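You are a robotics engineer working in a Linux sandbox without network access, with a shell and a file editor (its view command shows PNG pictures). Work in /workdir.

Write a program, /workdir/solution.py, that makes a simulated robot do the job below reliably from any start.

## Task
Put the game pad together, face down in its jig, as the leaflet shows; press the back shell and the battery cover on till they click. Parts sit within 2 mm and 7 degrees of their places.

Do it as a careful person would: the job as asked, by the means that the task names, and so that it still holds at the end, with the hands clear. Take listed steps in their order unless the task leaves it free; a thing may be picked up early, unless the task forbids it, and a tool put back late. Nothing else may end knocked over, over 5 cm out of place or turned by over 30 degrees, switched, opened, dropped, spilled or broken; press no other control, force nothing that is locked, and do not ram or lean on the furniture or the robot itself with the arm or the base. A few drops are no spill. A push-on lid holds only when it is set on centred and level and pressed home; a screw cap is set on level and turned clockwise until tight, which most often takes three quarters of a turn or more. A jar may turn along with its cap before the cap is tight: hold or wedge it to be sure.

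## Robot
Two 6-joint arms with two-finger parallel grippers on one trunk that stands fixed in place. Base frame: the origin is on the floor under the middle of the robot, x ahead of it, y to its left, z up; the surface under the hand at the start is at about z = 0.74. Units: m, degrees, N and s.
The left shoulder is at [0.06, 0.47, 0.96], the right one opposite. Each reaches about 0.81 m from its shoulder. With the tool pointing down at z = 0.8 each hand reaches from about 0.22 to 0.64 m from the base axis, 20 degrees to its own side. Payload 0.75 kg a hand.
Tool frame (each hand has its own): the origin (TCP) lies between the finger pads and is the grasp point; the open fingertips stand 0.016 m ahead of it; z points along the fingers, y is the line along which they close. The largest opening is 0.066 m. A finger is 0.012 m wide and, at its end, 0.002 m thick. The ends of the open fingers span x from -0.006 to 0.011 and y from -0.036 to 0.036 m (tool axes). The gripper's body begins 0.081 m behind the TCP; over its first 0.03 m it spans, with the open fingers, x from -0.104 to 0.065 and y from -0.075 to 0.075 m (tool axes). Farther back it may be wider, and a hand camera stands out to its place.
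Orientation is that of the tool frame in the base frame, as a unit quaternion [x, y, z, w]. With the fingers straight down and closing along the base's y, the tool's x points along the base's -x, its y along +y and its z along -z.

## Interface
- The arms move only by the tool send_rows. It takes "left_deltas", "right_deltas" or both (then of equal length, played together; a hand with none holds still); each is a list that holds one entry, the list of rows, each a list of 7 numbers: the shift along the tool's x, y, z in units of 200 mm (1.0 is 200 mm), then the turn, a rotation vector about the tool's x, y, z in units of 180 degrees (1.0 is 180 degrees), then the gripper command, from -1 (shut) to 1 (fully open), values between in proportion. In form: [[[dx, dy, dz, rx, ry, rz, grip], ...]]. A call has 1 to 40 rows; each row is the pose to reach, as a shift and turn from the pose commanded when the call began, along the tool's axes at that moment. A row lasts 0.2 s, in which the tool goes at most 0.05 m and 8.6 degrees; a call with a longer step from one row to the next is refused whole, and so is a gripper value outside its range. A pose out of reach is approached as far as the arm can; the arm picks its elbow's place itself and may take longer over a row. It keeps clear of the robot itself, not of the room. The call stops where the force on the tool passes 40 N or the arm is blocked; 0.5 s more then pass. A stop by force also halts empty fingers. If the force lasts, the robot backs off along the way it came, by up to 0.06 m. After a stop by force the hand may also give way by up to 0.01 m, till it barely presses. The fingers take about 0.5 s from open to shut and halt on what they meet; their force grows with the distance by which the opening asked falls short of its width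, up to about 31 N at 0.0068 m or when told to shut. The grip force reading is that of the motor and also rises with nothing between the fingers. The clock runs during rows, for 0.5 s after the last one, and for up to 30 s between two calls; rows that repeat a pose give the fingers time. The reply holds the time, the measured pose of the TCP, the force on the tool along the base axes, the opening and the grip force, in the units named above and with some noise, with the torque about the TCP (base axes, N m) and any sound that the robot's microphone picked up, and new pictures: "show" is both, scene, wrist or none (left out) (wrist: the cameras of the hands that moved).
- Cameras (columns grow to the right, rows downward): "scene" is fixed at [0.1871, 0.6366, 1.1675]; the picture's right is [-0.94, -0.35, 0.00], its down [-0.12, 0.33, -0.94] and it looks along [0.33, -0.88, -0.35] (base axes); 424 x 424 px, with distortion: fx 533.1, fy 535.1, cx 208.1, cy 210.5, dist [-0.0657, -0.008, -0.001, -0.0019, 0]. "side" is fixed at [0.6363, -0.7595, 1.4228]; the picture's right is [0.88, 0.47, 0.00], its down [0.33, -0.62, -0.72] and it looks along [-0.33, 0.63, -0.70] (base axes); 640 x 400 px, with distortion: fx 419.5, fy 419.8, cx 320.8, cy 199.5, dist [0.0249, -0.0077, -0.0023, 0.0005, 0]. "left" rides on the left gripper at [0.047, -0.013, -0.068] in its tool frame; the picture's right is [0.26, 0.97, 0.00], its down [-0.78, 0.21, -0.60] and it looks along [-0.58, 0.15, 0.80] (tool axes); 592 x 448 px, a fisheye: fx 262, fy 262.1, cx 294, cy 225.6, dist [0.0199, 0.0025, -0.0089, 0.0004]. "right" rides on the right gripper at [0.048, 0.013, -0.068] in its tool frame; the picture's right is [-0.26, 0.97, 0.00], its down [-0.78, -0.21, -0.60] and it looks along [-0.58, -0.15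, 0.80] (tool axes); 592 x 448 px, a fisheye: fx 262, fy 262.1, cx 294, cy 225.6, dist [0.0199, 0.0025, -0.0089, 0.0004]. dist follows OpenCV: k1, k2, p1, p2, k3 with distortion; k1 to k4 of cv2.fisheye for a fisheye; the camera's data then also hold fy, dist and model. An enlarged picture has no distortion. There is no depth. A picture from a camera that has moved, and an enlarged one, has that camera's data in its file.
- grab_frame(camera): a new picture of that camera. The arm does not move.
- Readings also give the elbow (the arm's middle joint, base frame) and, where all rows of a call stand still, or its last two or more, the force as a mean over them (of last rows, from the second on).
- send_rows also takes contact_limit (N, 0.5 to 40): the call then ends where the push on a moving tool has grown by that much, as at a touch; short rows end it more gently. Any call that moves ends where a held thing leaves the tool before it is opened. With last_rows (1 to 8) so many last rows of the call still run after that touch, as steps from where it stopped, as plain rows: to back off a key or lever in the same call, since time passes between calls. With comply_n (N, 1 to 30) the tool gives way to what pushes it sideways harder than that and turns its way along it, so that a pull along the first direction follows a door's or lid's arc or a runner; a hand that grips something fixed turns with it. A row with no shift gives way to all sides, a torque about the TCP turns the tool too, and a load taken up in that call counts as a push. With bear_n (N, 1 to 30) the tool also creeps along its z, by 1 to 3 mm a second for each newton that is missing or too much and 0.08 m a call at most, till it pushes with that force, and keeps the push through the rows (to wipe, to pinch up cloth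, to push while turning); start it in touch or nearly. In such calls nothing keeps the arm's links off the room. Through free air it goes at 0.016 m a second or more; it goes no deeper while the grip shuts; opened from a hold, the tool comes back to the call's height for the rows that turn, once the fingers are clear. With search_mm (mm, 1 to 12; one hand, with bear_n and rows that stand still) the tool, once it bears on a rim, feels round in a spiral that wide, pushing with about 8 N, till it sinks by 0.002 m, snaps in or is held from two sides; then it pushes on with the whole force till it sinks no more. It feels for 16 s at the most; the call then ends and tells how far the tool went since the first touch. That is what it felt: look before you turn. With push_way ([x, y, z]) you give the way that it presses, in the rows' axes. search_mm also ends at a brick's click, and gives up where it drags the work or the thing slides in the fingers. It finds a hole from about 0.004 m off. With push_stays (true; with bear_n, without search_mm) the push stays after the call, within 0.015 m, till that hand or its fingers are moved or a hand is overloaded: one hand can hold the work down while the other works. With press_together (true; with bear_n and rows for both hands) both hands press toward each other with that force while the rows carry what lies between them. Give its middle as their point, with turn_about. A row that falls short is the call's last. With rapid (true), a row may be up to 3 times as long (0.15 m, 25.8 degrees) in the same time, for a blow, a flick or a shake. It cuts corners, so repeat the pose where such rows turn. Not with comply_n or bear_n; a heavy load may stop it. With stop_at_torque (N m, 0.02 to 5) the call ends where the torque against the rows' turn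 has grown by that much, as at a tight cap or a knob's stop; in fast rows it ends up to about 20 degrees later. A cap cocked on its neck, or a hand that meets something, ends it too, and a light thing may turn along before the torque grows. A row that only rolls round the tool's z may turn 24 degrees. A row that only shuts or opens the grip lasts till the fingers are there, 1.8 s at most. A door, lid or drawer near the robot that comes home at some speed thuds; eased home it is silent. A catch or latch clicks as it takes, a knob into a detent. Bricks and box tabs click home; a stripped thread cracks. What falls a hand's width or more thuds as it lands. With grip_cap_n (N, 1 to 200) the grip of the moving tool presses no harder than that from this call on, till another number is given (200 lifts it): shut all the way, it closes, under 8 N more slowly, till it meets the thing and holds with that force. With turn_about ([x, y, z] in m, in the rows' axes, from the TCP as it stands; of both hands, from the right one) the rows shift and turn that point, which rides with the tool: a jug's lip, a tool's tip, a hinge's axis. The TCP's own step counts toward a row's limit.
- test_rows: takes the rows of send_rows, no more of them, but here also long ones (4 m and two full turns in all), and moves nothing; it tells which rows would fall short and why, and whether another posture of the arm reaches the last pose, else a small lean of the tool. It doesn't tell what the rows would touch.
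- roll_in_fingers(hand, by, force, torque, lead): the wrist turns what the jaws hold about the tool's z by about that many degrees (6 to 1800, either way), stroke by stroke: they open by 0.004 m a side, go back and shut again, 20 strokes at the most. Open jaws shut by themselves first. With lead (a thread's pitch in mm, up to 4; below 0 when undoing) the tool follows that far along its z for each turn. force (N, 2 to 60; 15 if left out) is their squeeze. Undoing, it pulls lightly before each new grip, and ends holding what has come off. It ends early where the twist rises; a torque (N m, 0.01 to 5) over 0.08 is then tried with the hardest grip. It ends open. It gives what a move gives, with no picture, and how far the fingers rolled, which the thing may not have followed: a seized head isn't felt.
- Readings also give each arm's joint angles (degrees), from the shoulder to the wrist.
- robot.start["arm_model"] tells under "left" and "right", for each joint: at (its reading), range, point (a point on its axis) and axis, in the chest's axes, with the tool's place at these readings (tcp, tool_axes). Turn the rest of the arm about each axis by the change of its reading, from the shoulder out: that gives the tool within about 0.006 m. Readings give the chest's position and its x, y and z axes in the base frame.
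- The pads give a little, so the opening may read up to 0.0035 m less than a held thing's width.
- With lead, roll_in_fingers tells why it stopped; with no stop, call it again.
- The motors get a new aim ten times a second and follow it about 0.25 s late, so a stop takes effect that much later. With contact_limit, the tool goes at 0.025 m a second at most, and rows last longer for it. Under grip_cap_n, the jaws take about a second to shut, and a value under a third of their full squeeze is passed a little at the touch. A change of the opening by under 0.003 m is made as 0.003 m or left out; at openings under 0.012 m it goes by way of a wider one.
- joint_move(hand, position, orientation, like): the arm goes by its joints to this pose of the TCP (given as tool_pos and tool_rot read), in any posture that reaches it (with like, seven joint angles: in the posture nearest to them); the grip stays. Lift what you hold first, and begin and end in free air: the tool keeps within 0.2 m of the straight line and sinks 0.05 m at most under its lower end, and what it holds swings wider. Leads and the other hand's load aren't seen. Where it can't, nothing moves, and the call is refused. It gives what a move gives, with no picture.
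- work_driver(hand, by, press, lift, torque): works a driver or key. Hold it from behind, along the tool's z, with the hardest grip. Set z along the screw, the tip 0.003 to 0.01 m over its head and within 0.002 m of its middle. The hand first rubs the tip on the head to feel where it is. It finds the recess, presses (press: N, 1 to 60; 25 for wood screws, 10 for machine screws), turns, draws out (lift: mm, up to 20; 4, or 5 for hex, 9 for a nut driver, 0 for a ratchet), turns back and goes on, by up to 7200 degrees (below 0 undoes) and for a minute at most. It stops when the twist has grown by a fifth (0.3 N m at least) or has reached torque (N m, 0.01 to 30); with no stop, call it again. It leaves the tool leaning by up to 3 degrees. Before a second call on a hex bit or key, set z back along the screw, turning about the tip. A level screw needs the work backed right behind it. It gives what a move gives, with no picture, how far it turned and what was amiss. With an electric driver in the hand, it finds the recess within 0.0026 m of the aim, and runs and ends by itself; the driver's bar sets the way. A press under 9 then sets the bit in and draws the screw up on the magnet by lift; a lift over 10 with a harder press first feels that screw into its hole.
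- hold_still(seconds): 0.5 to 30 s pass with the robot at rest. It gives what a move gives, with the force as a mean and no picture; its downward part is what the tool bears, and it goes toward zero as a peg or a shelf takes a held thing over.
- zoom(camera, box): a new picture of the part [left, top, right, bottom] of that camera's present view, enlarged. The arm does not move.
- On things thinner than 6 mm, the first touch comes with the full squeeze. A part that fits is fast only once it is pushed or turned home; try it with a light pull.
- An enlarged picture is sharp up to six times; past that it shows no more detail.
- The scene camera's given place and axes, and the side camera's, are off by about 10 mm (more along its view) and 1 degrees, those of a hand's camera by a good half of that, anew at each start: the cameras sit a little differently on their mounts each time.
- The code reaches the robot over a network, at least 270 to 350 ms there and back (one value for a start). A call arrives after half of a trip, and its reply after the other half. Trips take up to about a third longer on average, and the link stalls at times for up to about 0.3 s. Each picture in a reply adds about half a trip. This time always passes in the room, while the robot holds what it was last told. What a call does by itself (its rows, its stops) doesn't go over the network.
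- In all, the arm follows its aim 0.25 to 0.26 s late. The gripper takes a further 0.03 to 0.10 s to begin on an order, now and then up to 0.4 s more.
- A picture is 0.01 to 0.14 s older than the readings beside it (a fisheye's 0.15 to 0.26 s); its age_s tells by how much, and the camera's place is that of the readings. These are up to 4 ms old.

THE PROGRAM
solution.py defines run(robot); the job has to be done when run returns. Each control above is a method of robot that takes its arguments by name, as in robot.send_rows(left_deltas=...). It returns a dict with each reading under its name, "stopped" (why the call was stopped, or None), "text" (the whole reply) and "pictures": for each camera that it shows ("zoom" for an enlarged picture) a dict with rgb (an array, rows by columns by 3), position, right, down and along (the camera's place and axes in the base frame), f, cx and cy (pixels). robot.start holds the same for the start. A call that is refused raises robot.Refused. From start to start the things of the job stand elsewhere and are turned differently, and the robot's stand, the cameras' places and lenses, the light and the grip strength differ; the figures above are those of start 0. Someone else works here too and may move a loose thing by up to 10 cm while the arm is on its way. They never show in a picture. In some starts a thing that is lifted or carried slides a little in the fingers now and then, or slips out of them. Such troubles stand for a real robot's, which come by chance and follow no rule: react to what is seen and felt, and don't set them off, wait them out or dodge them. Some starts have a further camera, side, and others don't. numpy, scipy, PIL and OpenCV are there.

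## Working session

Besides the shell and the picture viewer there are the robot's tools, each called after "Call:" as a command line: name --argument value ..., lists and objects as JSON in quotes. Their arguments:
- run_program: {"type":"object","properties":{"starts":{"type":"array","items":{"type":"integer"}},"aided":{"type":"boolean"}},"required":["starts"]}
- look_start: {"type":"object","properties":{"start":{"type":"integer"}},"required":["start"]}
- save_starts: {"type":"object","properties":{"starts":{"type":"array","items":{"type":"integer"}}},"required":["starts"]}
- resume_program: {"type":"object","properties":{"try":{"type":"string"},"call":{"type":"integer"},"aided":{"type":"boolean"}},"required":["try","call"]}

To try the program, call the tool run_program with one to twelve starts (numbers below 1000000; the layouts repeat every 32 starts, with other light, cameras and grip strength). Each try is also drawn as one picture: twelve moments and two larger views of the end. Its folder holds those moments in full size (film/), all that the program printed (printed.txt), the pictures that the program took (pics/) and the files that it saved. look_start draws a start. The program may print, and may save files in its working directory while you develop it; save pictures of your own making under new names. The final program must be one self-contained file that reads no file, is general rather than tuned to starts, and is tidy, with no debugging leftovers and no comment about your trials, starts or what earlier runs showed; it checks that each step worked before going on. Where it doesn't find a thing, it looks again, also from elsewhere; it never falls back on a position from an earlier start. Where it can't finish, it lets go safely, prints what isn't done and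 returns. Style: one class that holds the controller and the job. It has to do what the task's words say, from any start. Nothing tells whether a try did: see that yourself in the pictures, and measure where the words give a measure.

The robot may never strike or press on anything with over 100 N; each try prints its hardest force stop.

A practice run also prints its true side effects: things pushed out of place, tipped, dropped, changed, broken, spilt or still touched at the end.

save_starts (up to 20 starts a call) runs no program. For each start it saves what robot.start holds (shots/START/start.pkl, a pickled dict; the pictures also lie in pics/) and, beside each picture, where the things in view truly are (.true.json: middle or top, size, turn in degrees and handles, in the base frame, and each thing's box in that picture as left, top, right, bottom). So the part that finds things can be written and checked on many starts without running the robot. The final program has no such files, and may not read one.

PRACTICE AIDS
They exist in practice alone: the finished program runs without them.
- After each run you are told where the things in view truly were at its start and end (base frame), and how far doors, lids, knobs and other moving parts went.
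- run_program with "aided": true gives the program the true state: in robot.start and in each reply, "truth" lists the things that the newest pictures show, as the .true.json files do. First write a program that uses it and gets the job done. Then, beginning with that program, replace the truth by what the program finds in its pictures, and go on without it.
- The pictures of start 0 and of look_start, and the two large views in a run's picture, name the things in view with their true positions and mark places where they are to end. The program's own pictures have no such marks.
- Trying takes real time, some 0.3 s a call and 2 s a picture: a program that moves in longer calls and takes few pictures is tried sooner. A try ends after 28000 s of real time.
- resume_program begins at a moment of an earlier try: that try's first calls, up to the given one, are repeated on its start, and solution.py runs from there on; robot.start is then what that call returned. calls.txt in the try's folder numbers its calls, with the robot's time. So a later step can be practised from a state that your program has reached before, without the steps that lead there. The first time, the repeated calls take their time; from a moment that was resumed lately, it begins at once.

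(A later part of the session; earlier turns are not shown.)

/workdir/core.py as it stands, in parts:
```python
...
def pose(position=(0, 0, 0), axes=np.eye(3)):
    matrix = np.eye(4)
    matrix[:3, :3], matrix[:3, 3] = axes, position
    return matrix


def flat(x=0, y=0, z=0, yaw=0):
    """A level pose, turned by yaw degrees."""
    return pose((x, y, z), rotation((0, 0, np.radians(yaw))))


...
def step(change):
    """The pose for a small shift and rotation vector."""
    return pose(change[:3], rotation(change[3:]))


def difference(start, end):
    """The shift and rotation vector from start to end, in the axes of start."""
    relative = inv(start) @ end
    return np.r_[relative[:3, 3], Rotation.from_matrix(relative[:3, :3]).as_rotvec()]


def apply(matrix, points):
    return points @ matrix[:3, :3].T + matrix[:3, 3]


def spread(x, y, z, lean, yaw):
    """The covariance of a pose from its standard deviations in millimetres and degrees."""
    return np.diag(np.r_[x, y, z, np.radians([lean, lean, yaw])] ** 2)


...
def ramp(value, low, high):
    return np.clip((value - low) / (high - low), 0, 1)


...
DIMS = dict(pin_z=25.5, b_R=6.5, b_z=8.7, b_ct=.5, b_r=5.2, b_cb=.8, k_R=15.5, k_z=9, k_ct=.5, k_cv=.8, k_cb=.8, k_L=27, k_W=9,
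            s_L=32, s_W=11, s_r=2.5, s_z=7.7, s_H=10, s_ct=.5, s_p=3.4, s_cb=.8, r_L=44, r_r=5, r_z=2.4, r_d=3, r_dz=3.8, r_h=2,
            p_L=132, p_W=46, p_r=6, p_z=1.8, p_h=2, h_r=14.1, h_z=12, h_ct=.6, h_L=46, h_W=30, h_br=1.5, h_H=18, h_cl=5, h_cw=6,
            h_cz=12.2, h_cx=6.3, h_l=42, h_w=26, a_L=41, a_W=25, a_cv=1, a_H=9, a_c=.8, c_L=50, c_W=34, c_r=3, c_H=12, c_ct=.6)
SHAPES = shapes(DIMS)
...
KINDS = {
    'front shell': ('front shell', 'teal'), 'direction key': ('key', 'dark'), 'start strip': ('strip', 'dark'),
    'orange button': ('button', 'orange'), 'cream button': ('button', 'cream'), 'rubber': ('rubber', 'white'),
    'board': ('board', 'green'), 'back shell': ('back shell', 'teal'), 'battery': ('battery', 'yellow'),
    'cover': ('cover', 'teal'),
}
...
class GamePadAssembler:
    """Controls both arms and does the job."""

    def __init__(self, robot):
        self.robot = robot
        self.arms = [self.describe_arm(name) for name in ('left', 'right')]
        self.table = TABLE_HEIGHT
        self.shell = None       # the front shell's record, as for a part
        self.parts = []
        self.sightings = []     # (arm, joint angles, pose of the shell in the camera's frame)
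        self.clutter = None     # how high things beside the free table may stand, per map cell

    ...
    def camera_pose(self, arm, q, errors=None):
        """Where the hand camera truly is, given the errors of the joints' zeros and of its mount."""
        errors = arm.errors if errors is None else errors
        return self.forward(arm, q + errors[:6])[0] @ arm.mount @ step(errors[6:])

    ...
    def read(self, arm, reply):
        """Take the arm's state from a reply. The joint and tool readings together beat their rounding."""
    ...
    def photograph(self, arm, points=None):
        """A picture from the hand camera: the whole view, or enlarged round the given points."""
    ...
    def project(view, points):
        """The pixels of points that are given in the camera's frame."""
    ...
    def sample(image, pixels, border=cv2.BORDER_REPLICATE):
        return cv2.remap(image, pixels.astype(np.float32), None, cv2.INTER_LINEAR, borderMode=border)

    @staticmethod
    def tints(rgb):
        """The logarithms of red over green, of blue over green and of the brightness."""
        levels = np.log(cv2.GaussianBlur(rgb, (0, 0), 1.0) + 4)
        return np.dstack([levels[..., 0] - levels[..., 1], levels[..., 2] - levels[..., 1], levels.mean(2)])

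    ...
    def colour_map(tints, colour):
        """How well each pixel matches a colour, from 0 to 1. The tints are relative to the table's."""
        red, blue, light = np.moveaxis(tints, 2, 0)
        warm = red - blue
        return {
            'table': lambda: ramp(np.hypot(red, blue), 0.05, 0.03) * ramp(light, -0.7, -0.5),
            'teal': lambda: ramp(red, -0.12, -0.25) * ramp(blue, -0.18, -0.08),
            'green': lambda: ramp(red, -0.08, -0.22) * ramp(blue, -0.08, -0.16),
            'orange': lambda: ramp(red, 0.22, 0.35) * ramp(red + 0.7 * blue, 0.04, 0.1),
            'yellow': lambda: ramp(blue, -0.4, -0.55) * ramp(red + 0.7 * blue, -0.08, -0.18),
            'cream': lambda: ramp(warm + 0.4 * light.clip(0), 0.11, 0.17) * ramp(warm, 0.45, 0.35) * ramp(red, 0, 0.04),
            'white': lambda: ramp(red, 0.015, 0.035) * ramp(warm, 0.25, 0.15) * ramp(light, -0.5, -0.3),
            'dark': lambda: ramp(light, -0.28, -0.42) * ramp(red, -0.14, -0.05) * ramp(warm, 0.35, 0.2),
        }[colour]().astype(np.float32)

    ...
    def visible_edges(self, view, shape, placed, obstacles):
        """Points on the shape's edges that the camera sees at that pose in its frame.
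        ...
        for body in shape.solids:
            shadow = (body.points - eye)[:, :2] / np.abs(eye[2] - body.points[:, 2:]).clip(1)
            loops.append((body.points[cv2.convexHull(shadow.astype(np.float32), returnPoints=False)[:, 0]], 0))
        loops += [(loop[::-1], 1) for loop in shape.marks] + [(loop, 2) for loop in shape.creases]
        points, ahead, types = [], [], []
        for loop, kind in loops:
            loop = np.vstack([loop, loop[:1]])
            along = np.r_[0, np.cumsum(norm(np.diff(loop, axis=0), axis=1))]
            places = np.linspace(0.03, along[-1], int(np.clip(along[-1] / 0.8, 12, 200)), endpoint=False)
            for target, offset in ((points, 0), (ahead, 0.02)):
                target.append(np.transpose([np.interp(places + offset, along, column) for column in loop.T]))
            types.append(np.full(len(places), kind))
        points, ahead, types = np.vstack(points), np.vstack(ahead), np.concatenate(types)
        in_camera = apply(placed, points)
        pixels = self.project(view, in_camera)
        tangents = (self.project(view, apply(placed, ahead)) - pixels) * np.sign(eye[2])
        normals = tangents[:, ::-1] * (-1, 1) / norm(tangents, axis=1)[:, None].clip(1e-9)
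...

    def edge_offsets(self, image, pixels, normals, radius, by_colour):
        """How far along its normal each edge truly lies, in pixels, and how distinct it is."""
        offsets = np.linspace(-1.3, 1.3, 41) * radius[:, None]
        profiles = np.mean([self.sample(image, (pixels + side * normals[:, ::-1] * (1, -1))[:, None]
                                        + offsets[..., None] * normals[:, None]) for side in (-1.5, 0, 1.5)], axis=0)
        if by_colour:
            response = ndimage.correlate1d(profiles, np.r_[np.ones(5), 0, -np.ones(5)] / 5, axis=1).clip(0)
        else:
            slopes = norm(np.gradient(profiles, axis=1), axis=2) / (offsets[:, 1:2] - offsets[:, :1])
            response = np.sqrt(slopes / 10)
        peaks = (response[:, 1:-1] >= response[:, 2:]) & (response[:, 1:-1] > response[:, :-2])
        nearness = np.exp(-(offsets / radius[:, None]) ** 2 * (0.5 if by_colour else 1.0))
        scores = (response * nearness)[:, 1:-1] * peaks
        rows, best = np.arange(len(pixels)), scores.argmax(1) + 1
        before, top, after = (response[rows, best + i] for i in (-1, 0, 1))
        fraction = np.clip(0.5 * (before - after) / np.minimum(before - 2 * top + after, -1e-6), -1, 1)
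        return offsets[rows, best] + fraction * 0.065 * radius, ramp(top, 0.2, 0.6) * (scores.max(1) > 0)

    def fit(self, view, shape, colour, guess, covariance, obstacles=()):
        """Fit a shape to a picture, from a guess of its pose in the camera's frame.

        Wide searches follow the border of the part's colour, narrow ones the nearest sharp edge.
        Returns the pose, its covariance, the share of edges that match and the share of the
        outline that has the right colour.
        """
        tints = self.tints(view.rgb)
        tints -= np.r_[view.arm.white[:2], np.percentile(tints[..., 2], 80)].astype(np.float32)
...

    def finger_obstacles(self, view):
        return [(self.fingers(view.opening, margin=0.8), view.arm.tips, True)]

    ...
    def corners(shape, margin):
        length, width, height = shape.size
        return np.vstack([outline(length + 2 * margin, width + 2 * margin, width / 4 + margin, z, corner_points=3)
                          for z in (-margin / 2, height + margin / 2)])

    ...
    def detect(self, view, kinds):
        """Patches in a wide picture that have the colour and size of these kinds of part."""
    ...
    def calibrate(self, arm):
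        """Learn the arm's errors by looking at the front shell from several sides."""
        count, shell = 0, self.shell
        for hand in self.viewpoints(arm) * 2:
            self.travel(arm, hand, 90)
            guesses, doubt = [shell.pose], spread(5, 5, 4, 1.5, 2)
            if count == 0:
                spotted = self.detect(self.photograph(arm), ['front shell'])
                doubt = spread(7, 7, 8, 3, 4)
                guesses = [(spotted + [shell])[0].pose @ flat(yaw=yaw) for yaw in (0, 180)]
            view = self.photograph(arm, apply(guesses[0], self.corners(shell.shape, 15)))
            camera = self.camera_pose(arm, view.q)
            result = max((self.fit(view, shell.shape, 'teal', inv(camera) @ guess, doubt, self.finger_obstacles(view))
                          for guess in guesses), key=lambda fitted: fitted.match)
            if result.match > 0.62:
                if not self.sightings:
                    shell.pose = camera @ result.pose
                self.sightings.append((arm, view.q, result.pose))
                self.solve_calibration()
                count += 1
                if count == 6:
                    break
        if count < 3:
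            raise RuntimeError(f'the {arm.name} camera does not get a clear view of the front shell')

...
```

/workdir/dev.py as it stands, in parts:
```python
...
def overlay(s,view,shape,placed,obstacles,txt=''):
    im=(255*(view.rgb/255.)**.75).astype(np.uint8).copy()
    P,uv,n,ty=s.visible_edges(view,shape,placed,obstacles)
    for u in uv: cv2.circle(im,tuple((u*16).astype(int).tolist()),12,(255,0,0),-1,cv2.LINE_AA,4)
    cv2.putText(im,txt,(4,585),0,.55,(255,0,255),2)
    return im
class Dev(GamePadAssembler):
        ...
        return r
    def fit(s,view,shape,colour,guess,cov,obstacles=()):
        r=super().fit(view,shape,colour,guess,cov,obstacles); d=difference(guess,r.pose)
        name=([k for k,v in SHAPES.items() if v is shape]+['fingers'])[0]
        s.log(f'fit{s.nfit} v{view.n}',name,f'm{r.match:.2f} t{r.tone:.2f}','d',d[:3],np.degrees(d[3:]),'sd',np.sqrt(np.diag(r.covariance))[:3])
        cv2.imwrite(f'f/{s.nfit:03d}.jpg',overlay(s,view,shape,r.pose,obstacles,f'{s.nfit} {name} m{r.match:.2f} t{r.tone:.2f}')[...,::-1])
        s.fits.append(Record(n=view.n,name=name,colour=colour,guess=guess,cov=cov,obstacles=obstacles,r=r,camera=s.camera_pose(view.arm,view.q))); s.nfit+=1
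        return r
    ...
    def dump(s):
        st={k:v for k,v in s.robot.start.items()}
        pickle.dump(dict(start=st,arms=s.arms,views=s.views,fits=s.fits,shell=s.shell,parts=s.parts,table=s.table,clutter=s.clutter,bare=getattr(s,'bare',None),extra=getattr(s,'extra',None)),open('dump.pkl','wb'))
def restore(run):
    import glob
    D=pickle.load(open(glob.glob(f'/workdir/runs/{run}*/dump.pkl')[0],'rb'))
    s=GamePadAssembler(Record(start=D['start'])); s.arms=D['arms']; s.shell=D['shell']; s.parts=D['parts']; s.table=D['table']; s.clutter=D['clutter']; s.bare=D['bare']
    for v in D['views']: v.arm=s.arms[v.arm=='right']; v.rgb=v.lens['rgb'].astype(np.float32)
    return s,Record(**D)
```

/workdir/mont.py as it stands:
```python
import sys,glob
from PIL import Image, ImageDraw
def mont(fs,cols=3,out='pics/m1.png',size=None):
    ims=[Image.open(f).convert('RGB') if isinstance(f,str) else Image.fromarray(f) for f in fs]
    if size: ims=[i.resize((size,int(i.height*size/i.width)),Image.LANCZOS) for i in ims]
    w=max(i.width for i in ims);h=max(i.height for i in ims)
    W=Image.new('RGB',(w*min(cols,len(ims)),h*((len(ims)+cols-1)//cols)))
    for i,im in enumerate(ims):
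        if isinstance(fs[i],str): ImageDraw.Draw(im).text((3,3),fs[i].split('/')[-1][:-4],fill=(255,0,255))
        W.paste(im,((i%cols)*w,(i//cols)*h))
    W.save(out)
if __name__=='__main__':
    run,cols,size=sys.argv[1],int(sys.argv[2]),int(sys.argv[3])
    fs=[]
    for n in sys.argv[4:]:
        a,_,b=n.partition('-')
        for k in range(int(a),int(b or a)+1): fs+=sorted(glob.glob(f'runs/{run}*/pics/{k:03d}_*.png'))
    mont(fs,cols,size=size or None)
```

View /workdir/pics/m1.png

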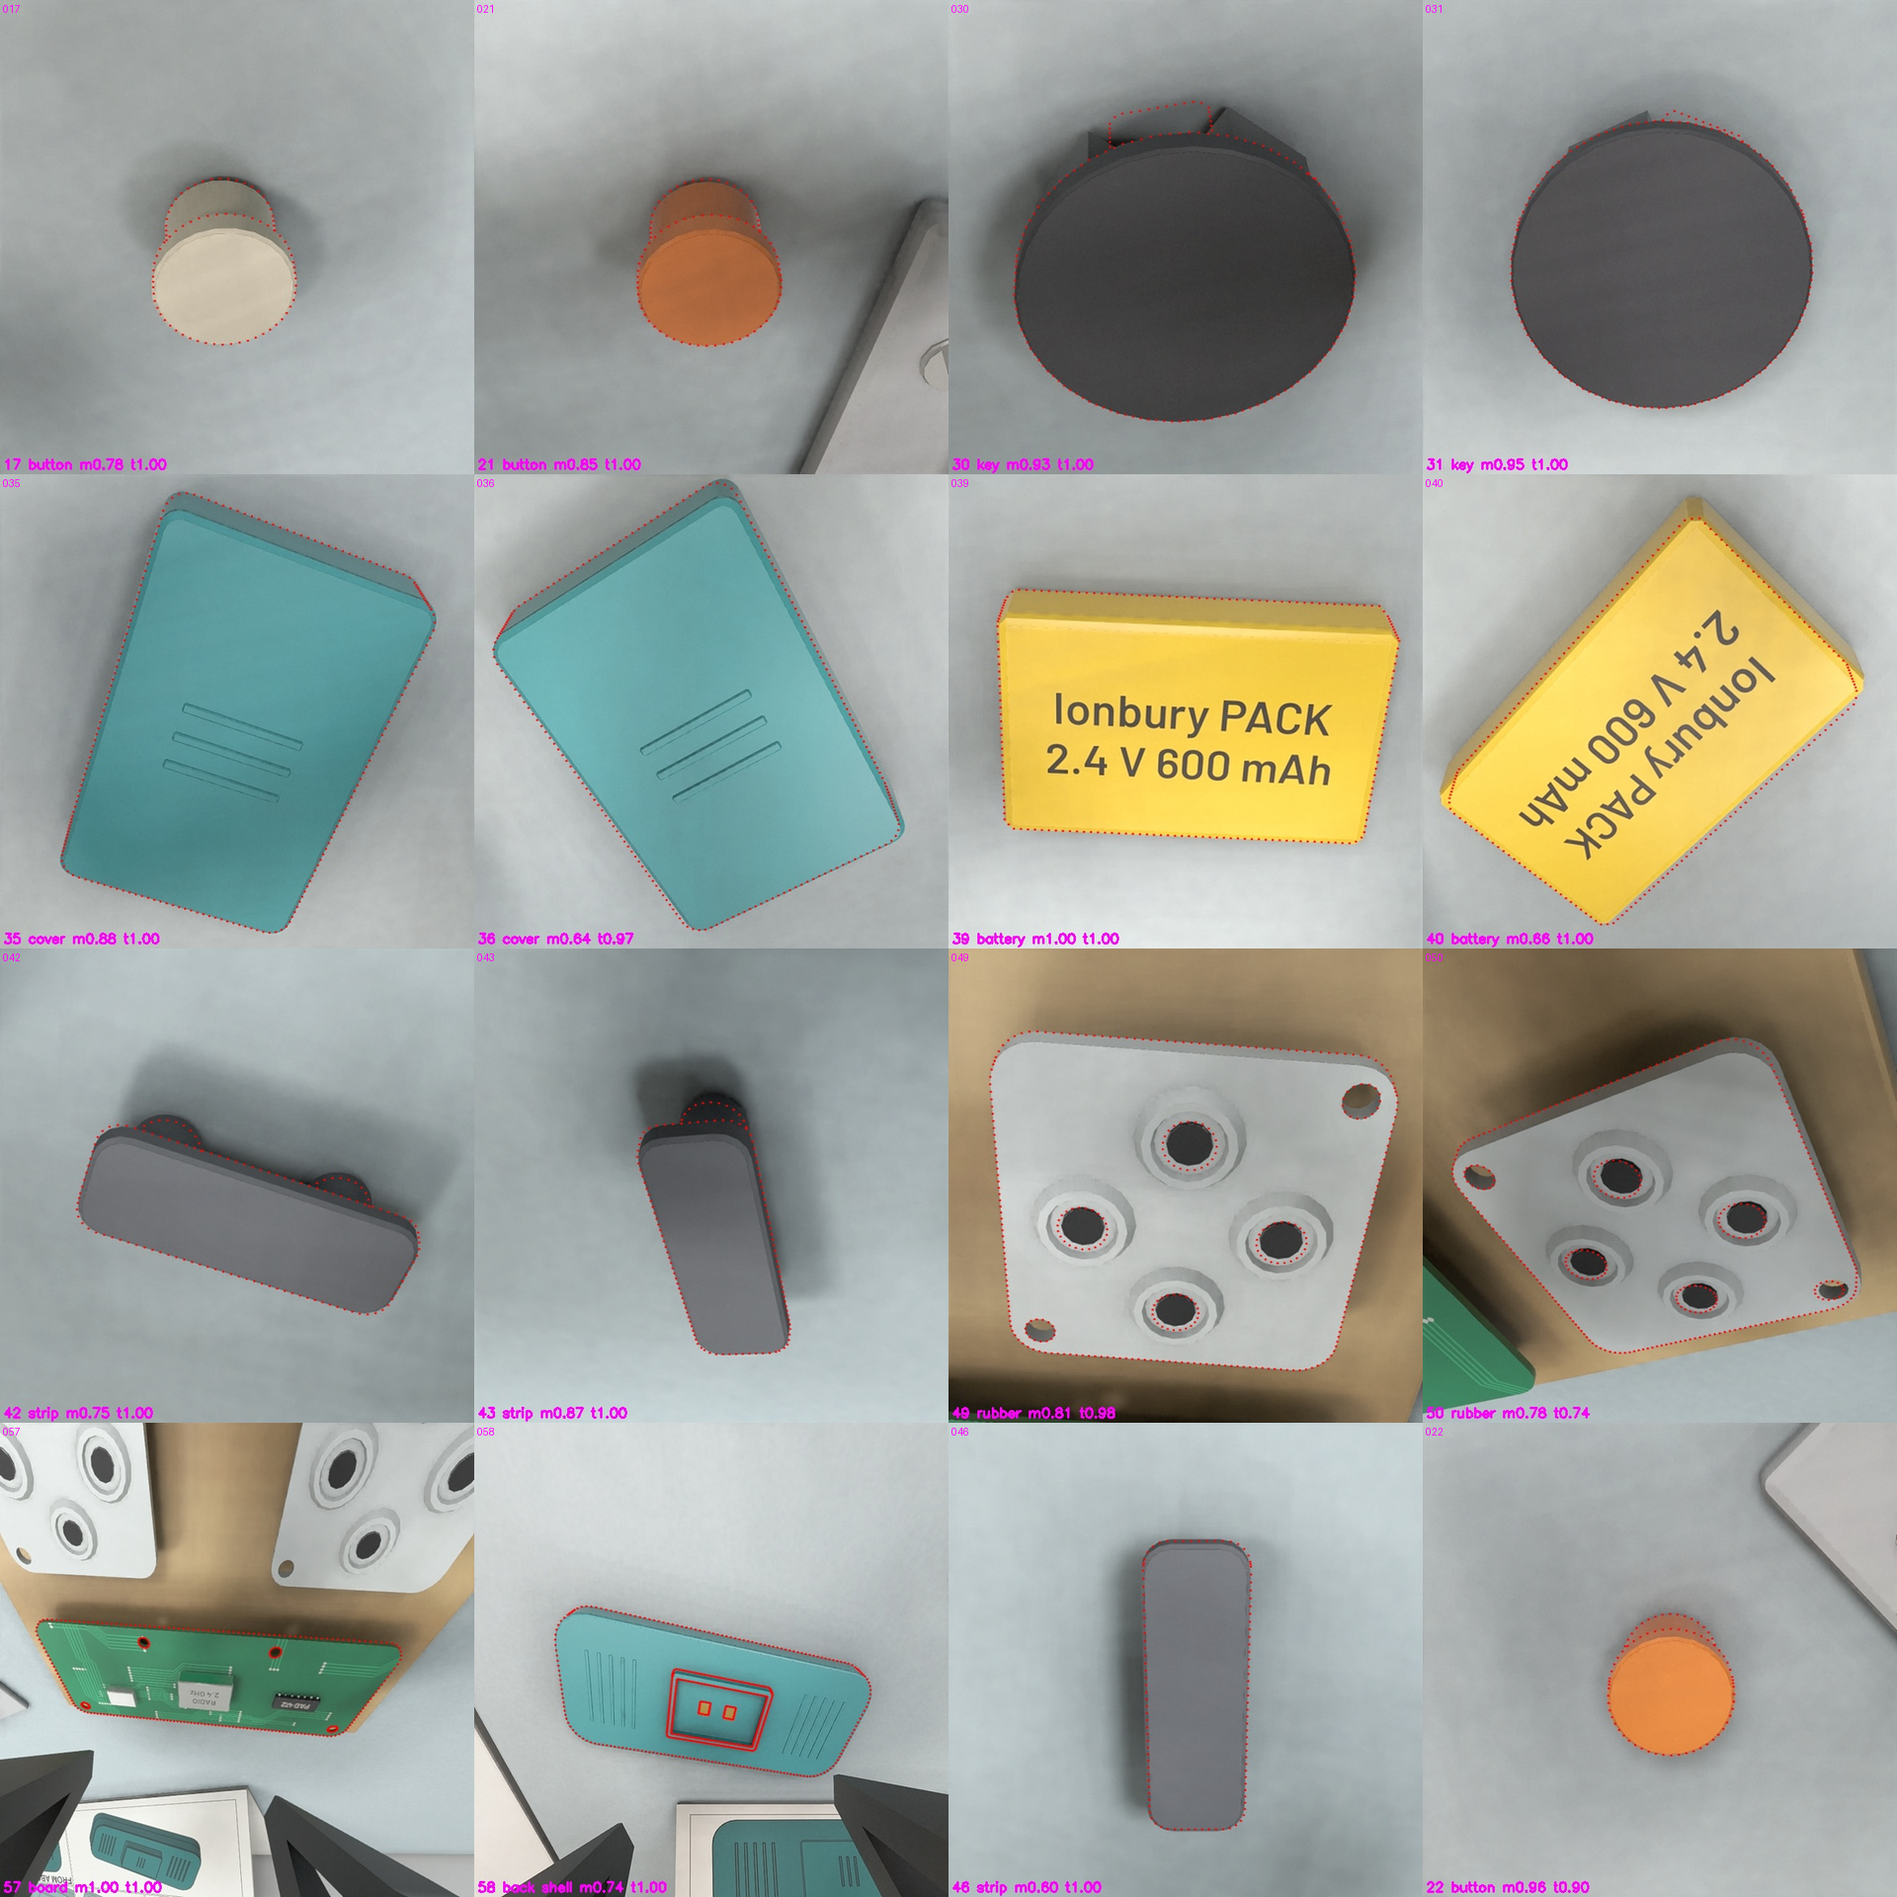

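```bash
cd /workdir; python3 - <<'E'
s=open('core.py').read()
a=s.index("    def fit(self, view"); b=s.index("    def finger_obstacles")
s=s[:a]+'''    def refine(self, view, shape, start, guess, covariance, stages, obstacles):
        """Pull a shape's pose onto the picture's edges, in stages of (image, search radius).

        Returns the pose, the share of edge points that match and how many more match than miss.
        """
        placed, prior = start, inv(covariance)
        for image, radius in stages:
            points, pixels, normals, types = self.visible_edges(view, shape, placed, obstacles)
            if len(points) < 15:
                return Record(pose=guess, match=0.0, support=-np.inf)
            reach = np.maximum(radius * view.lens['f'] / apply(placed, points)[:, 2], 2.5)
            offsets, strength = self.edge_offsets(image, pixels, normals, reach)
            if image.ndim == 2:
                strength *= types <= (radius <= 4)
            strength *= min(1, (8 if radius > 1 else 50) / len(points))
            jacobian = np.transpose([((self.project(view, apply(placed @ step(change), points)) - pixels)
                                      * normals).sum(1) for change in np.eye(6) * 1e-4]) * 1e4
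            noise, change, pull = np.maximum(reach / 5, 0.7), np.zeros(6), prior @ difference(guess, placed)
            for softness in (4, 2, 1, 1, 1):
                misses = (offsets - jacobian @ change) / noise
                weights = strength / (1 + (misses / softness) ** 2) / noise ** 2
                change = np.linalg.solve((jacobian.T * weights) @ jacobian + prior, jacobian.T @ (weights * offsets) - pull)
            placed = placed @ step(change)
        matched = (strength > 0.3 * strength.max()) & (np.abs(misses) < 1.5)
        change = difference(guess, placed)
        return Record(pose=placed, match=matched.mean(), support=(2 * matched - 1).sum() - change @ prior @ change / 2)

    def fit(self, view, shape, colour, guess, covariance, obstacles=(), turns=(0,)):
        """Fit a shape to a picture, from a guess of its pose in the camera's frame.

        One search first follows the border of the part's colour, another only sharp edges. The
        better one is tried again at each of the turns (degrees) that the part may have. Besides
        what refine gives, the result tells how much of the part's top has the right colour.
        """
        tints = self.tints(view.rgb, 1.5)
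        tints -= np.r_[view.arm.white[:2], np.percentile(tints[..., 2], 80)].astype(np.float32)
        colours = self.colour_map(tints, colour)
        edges = cv2.GaussianBlur(np.sqrt(view.rgb / view.rgb.mean() * 30000), (0, 0), 0.8)
        doubt = np.sqrt(np.diag(covariance))
        widest = min(3 * doubt[:3].max() + doubt[3:].max() * shape.size[0], 0.7 * shape.size[0])
        fine = [(edges, radius) for radius in (1.2, 0.8, 0.5, 0.35, 0.3)]
        searches = [[(colours, radius) for radius in (30, 15, 15, 8, 8, 4, 4, 2) if radius <= widest],
                    [(edges, radius) for radius in (4, 4, 2.5, 2) if radius <= widest]]
        best = max((self.refine(view, shape, guess, guess, covariance, stages + fine, obstacles) for stages in searches),
                   key=lambda result: result.support)
        others = [self.refine(view, shape, best.pose @ flat(yaw=turn), guess @ flat(yaw=turn), covariance, fine, obstacles)
                  for turn in turns[1:]]
        best = max([best, *others], key=lambda result: result.support)
        _, pixels, normals, types = self.visible_edges(view, shape, best.pose, obstacles)
        inside = (pixels - normals * 1.5 * view.lens['f'] / best.pose[2, 3])[types == 0]
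        best.tone = self.sample(colours, inside[None]).mean() if len(inside) else 1.0
        return best

'''+s[b:]
s=s.replace("def edge_offsets(self, image, pixels, normals, radius, by_colour):","def edge_offsets(self, image, pixels, normals, radius):")
s=s.replace("""        if by_colour:
            response = ndimage""","""        if image.ndim == 2:
            response = ndimage""").replace("(0.5 if by_colour else 1.0)","(0.5 if image.ndim == 2 else 1.0)")
s=s.replace("def tints(rgb):","def tints(rgb, blur=1.0):").replace("cv2.GaussianBlur(rgb, (0, 0), 1.0)","cv2.GaussianBlur(rgb, (0, 0), blur)")
s=s.replace("'teal': lambda: ramp(red, -0.12, -0.25) * ramp(blue, -0.18, -0.08)","'teal': lambda: ramp(red, -0.07, -0.16) * ramp(blue - 0.25 * red, -0.05, 0)")
s=s.replace("'green': lambda: ramp(red, -0.08, -0.22) * ramp(blue, -0.08, -0.16)","'green': lambda: ramp(red, -0.04, -0.14) * ramp(blue - 0.25 * red, -0.02, -0.07)")
s=s.replace("'orange': lambda: ramp(red, 0.22, 0.35) * ramp(red + 0.7 * blue, 0.04, 0.1)","'orange': lambda: ramp(red, 0.16, 0.26) * ramp(red + 0.7 * blue, 0.04, 0.1)")
s=s.replace("'yellow': lambda: ramp(blue, -0.4, -0.55) * ramp(red + 0.7 * blue, -0.08, -0.18)","'yellow': lambda: ramp(blue, -0.18, -0.3) * ramp(red + 0.6 * blue, 0, -0.05)")
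s=s.replace("""'dark': lambda: ramp(light, -0.28, -0.42) * ramp(red, -0.14, -0.05) * ramp(warm, 0.35, 0.2),""",
"""'dark': lambda: (ramp(light - 12 * red.clip(0, 0.05), -0.7, -0.85) * ramp(red, -0.14, -0.05)
                             * ramp(warm, 0.35, 0.2)),""")
s=s.replace("along[-1] / 0.8, 12, 200","along[-1] / self.SPACING, 12, 160/self.SPACING").replace('''does the job."""
''','''does the job."""
    SPACING=0.8
''')
s=s.replace("""            guesses, doubt = [shell.pose], spread(5, 5, 4, 1.5, 2)
            if count == 0:
                spotted = self.detect(self.photograph(arm), ['front shell'])
                doubt = spread(7, 7, 8, 3, 4)
                guesses = [(spotted + [shell])[0].pose @ flat(yaw=yaw) for yaw in (0, 180)]
            view = self.photograph(arm, apply(guesses[0], self.corners(shell.shape, 15)))
            camera = self.camera_pose(arm, view.q)
            result = max((self.fit(view, shell.shape, 'teal', inv(camera) @ guess, doubt, self.finger_obstacles(view))
                          for guess in guesses), key=lambda fitted: fitted.match)
            if result.match > 0.62:""","""            guess, doubt = shell.pose, spread(5, 5, 4, 1.5, 2)
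            if count == 0:
                guess = (self.detect(self.photograph(arm), ['front shell']) + [shell])[0].pose
                doubt = spread(7, 7, 8, 3, 4)
            view = self.photograph(arm, apply(guess, self.corners(shell.shape, 15)))
            camera = self.camera_pose(arm, view.q)
            result = self.fit(view, shell.shape, 'teal', inv(camera) @ guess, doubt, self.finger_obstacles(view), (0, 180))
            if result.match > 0.8:""")
s=s.replace("r_d=3, r_dz=3.8","r_d=2.5, r_dz=3.4").replace("r_r=5","r_r=6").replace("s_r=2.5","s_r=3.5").replace("c_L=50, c_W=34","c_L=50.4, c_W=34.4")
open('core.py','w').write(s)
d=open('dev.py').read()
d=d.replace("def fit(s,view,shape,colour,guess,cov,obstacles=()):","def fit(s,view,shape,colour,guess,cov,obstacles=(),turns=(0,)):").replace("cov,obstacles); d=","cov,obstacles,turns); d=").replace(",'sd',np.sqrt(np.diag(r.covariance))[:3])",")").replace("obstacles=obstacles,r=r","obstacles=obstacles,turns=turns,r=r")
open('dev.py','w').write(d)
E
cat > t2.py <<'E'
from dev import *
from mont import mont
ims=[];OUT=[]
for run in ('014_start0','014_start2'):
    s,D=restore(run); first={}
    for kind,n,p,cam in D.extra:
        if (run,kind) in (('014_start2','cover'),) or (run=='014_start0' and n>=60): continue
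        part=[q for q in s.parts if q.kind==kind][0]; v=D.views[n]; sh=SHAPES[KINDS[kind][0]]
        turns={'direction key':range(0,90,6),'rubber':(0,90),'board':(0,180)}.get(kind,[0])
        t=time.time(); r=s.fit(v,sh,part.colour,inv(cam)@part.pose,spread(2,2,1,.4,4),s.finger_obstacles(v),turns); t=time.time()-t
        w=cam@r.pose; print(kind,n,f'm{r.match:.2f} t{r.tone:.2f} s{r.support:.0f}',w[:3,3],round(np.degrees(np.arctan2(w[1,0],w[0,0])),1),round(t,2))
        OUT.append((run,kind,n,r.pose,cam))
        if kind=='direction key': ims.append(overlay(s,v,sh,r.pose,s.finger_obstacles(v)))
pickle.dump(OUT,open('old/poses.pkl','wb')); mont(ims,4,size=450)
E
python3 t2.py
```

```text
cream button 24 m0.87 t1.00 s55 [341.45 -79.81 741.08] -40.1 0.06
cream button 25 m0.66 t1.00 s25 [341.83 -79.85 740.9 ] -40.4 0.04
cream button 26 m0.88 t1.00 s53 [341.86 -79.38 741.5 ] -42.8 0.04
cream button 27 m0.71 t1.00 s30 [341.77 -80.41 740.  ] -42.6 0.04
orange button 28 m0.92 t1.00 s62 [ 442.3  -267.42  742.37] -45.2 0.04
orange button 29 m0.83 t1.00 s52 [ 442.26 -267.66  741.8 ] -44.7 0.04
orange button 30 m0.96 t0.92 s64 [ 442.82 -267.07  742.02] -46.1 0.04
orange button 31 m0.97 t1.00 s65 [ 442.31 -268.76  742.34] -45.9 0.04
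direction key 32 m0.93 t1.00 s128 [ 444.73 -336.47  741.36] -42.1 0.19
direction key 33 m0.93 t0.98 s131 [ 444.87 -336.94  741.43] -9.8 0.19
direction key 34 m0.97 t1.00 s133 [ 445.31 -336.62  741.43] -52.5 0.19
direction key 35 m0.96 t1.00 s131 [ 444.31 -337.4   741.37] -18.0 0.19
cover 36 m0.94 t1.00 s177 [ 344.78 -277.17  740.02] -60.0 0.05
cover 37 m0.92 t1.00 s164 [ 344.71 -277.24  740.22] -60.0 0.06
cover 38 m0.91 t1.00 s160 [ 345.48 -277.24  739.81] -60.0 0.06
cover 39 m0.90 t1.00 s160 [ 344.88 -277.61  740.52] -59.9 0.06
battery 40 m0.99 t1.00 s176 [ 361.96 -415.57  740.89] 23.6 0.05
battery 41 m0.99 t1.00 s177 [ 362.42 -415.5   740.51] 23.6 0.05
battery 42 m0.98 t1.00 s174 [ 362.42 -416.08  740.37] 23.5 0.05
battery 43 m1.00 t1.00 s180 [ 361.11 -415.88  740.64] 23.5 0.05
start strip 44 m0.88 t1.00 s90 [297.85   8.82 741.59] 22.8 0.05
start strip 45 m0.74 t1.00 s59 [297.67   9.01 741.73] 22.8 0.05
start strip 46 m0.92 t1.00 s98 [297.96   8.78 741.55] 22.7 0.05
start strip 47 m0.79 t1.00 s78 [297.52   8.83 741.81] 22.7 0.06
start strip 48 m0.80 t1.00 s62 [297.58   8.61 741.7 ] 22.7 0.05
start strip 49 m0.92 t1.00 s87 [297.88   9.22 741.59] 22.6 0.05
rubber 50 m0.86 t0.97 s218 [491.31 122.45 753.9 ] -27.2 0.08
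rubber 51 m0.80 t0.97 s184 [491.11 122.37 754.14] -27.2 0.08
rubber 52 m0.86 t0.72 s218 [491.29 122.56 754.31] -27.2 0.08
rubber 53 m0.90 t0.74 s242 [490.67 122.45 754.1 ] -27.2 0.08
rubber 54 m0.81 t0.95 s190 [491.15 121.97 754.11] -27.3 0.08
rubber 55 m0.80 t0.93 s185 [491.15 122.64 753.73] -27.2 0.08
board 56 m0.96 t1.00 s220 [529.03  60.94 753.74] -117.0 0.08
board 57 m1.00 t1.00 s248 [528.27  60.46 753.67] -117.2 0.08
board 58 m1.00 t1.00 s259 [528.42  60.56 753.82] -117.1 0.08
back shell 59 m0.73 t1.00 s284 [ 558.24 -348.54  741.85] 77.9 0.11
battery 24 m1.00 t1.00 s179 [361.57 127.04 739.63] 73.9 0.05
battery 25 m0.97 t1.00 s171 [361.74 127.16 739.74] 73.9 0.05
battery 26 m0.97 t1.00 s166 [361.5  125.67 739.37] 73.9 0.05
battery 27 m0.99 t1.00 s177 [360.36 127.07 739.88] 73.9 0.05
direction key 28 m0.98 t1.00 s135 [342.68 -74.66 740.2 ] -54.8 0.19
direction key 29 m0.95 t1.00 s132 [342.7  -74.69 740.59] -40.4 0.19
direction key 30 m0.95 t1.00 s125 [342.93 -74.74 740.63] -19.4 0.19
direction key 31 m0.97 t1.00 s130 [342.89 -74.39 740.35] -63.5 0.19
orange button 32 m0.89 t1.00 s58 [ 398.26 -106.97  741.28] -47.3 0.04
orange button 33 m0.85 t1.00 s56 [ 398.11 -107.02  741.19] -47.3 0.04
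orange button 34 m0.85 t1.00 s60 [ 398.91 -106.51  740.73] -45.7 0.04
orange button 35 m0.89 t0.95 s66 [ 398.17 -106.31  741.06] -43.4 0.04
orange button 36 m0.90 t0.51 s57 [ 398.26 -106.55  741.43] -45.7 0.04
orange button 37 m0.93 t1.00 s60 [ 398.44 -106.97  741.56] -46.6 0.04
cream button 38 m0.91 t1.00 s58 [395.44  32.66 741.1 ] -44.0 0.04
cream button 39 m0.74 t1.00 s37 [395.72  32.38 740.6 ] -42.6 0.04
cream button 40 m0.71 t1.00 s33 [395.27  32.8  740.4 ] -44.5 0.05
cream button 41 m0.77 t1.00 s44 [395.41  31.12 740.24] -44.3 0.04
cream button 42 m0.82 t1.00 s45 [395.68  31.48 740.83] -44.9 0.04
cream button 43 m0.78 t1.00 s38 [394.28  32.58 741.06] -41.6 0.04
rubber 44 m0.87 t0.97 s226 [474.12 145.74 754.18] 7.0 0.08
rubber 45 m0.77 t0.97 s164 [475.18 144.88 754.39] 7.0 0.08
rubber 46 m0.83 t0.72 s204 [473.16 145.67 754.6 ] 6.9 0.08
rubber 47 m0.86 t0.74 s222 [474.72 144.73 754.47] 7.0 0.08
rubber 48 m0.82 t0.90 s194 [474.42 145.05 754.35] 7.0 0.08
rubber 49 m0.81 t0.95 s187 [473.27 145.95 753.69] 7.0 0.08
back shell 50 m0.82 t1.00 s392 [ 403.81 -242.23  741.09] -10.7 0.11
back shell 51 m0.70 t1.00 s238 [ 403.91 -242.09  741.35] -10.7 0.11
back shell 52 m0.88 t1.00 s477 [ 403.71 -242.45  741.41] -11.0 0.11
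back shell 53 m0.88 t1.00 s457 [ 403.89 -242.36  741.28] -10.8 0.11
board 54 m0.98 t1.00 s245 [530.04 191.17 753.59] -83.1 0.08
board 55 m0.96 t1.00 s221 [530.22 191.37 753.6 ] -83.1 0.08
board 56 m0.99 t0.99 s255 [529.32 191.46 753.85] -83.0 0.08
board 57 m1.00 t1.00 s227 [530.19 189.98 753.87] -83.0 0.08
board 58 m1.00 t1.00 s258 [530.02 190.49 753.82] -83.0 0.08
board 59 m1.00 t1.00 s252 [528.82 191.12 754.13] -83.0 0.08
board 60 m0.97 t1.00 s245 [530.21 192.01 753.75] -82.9 0.08
start strip 65 m0.82 t1.00 s92 [600.76  85.5  741.22] 66.4 0.06
```

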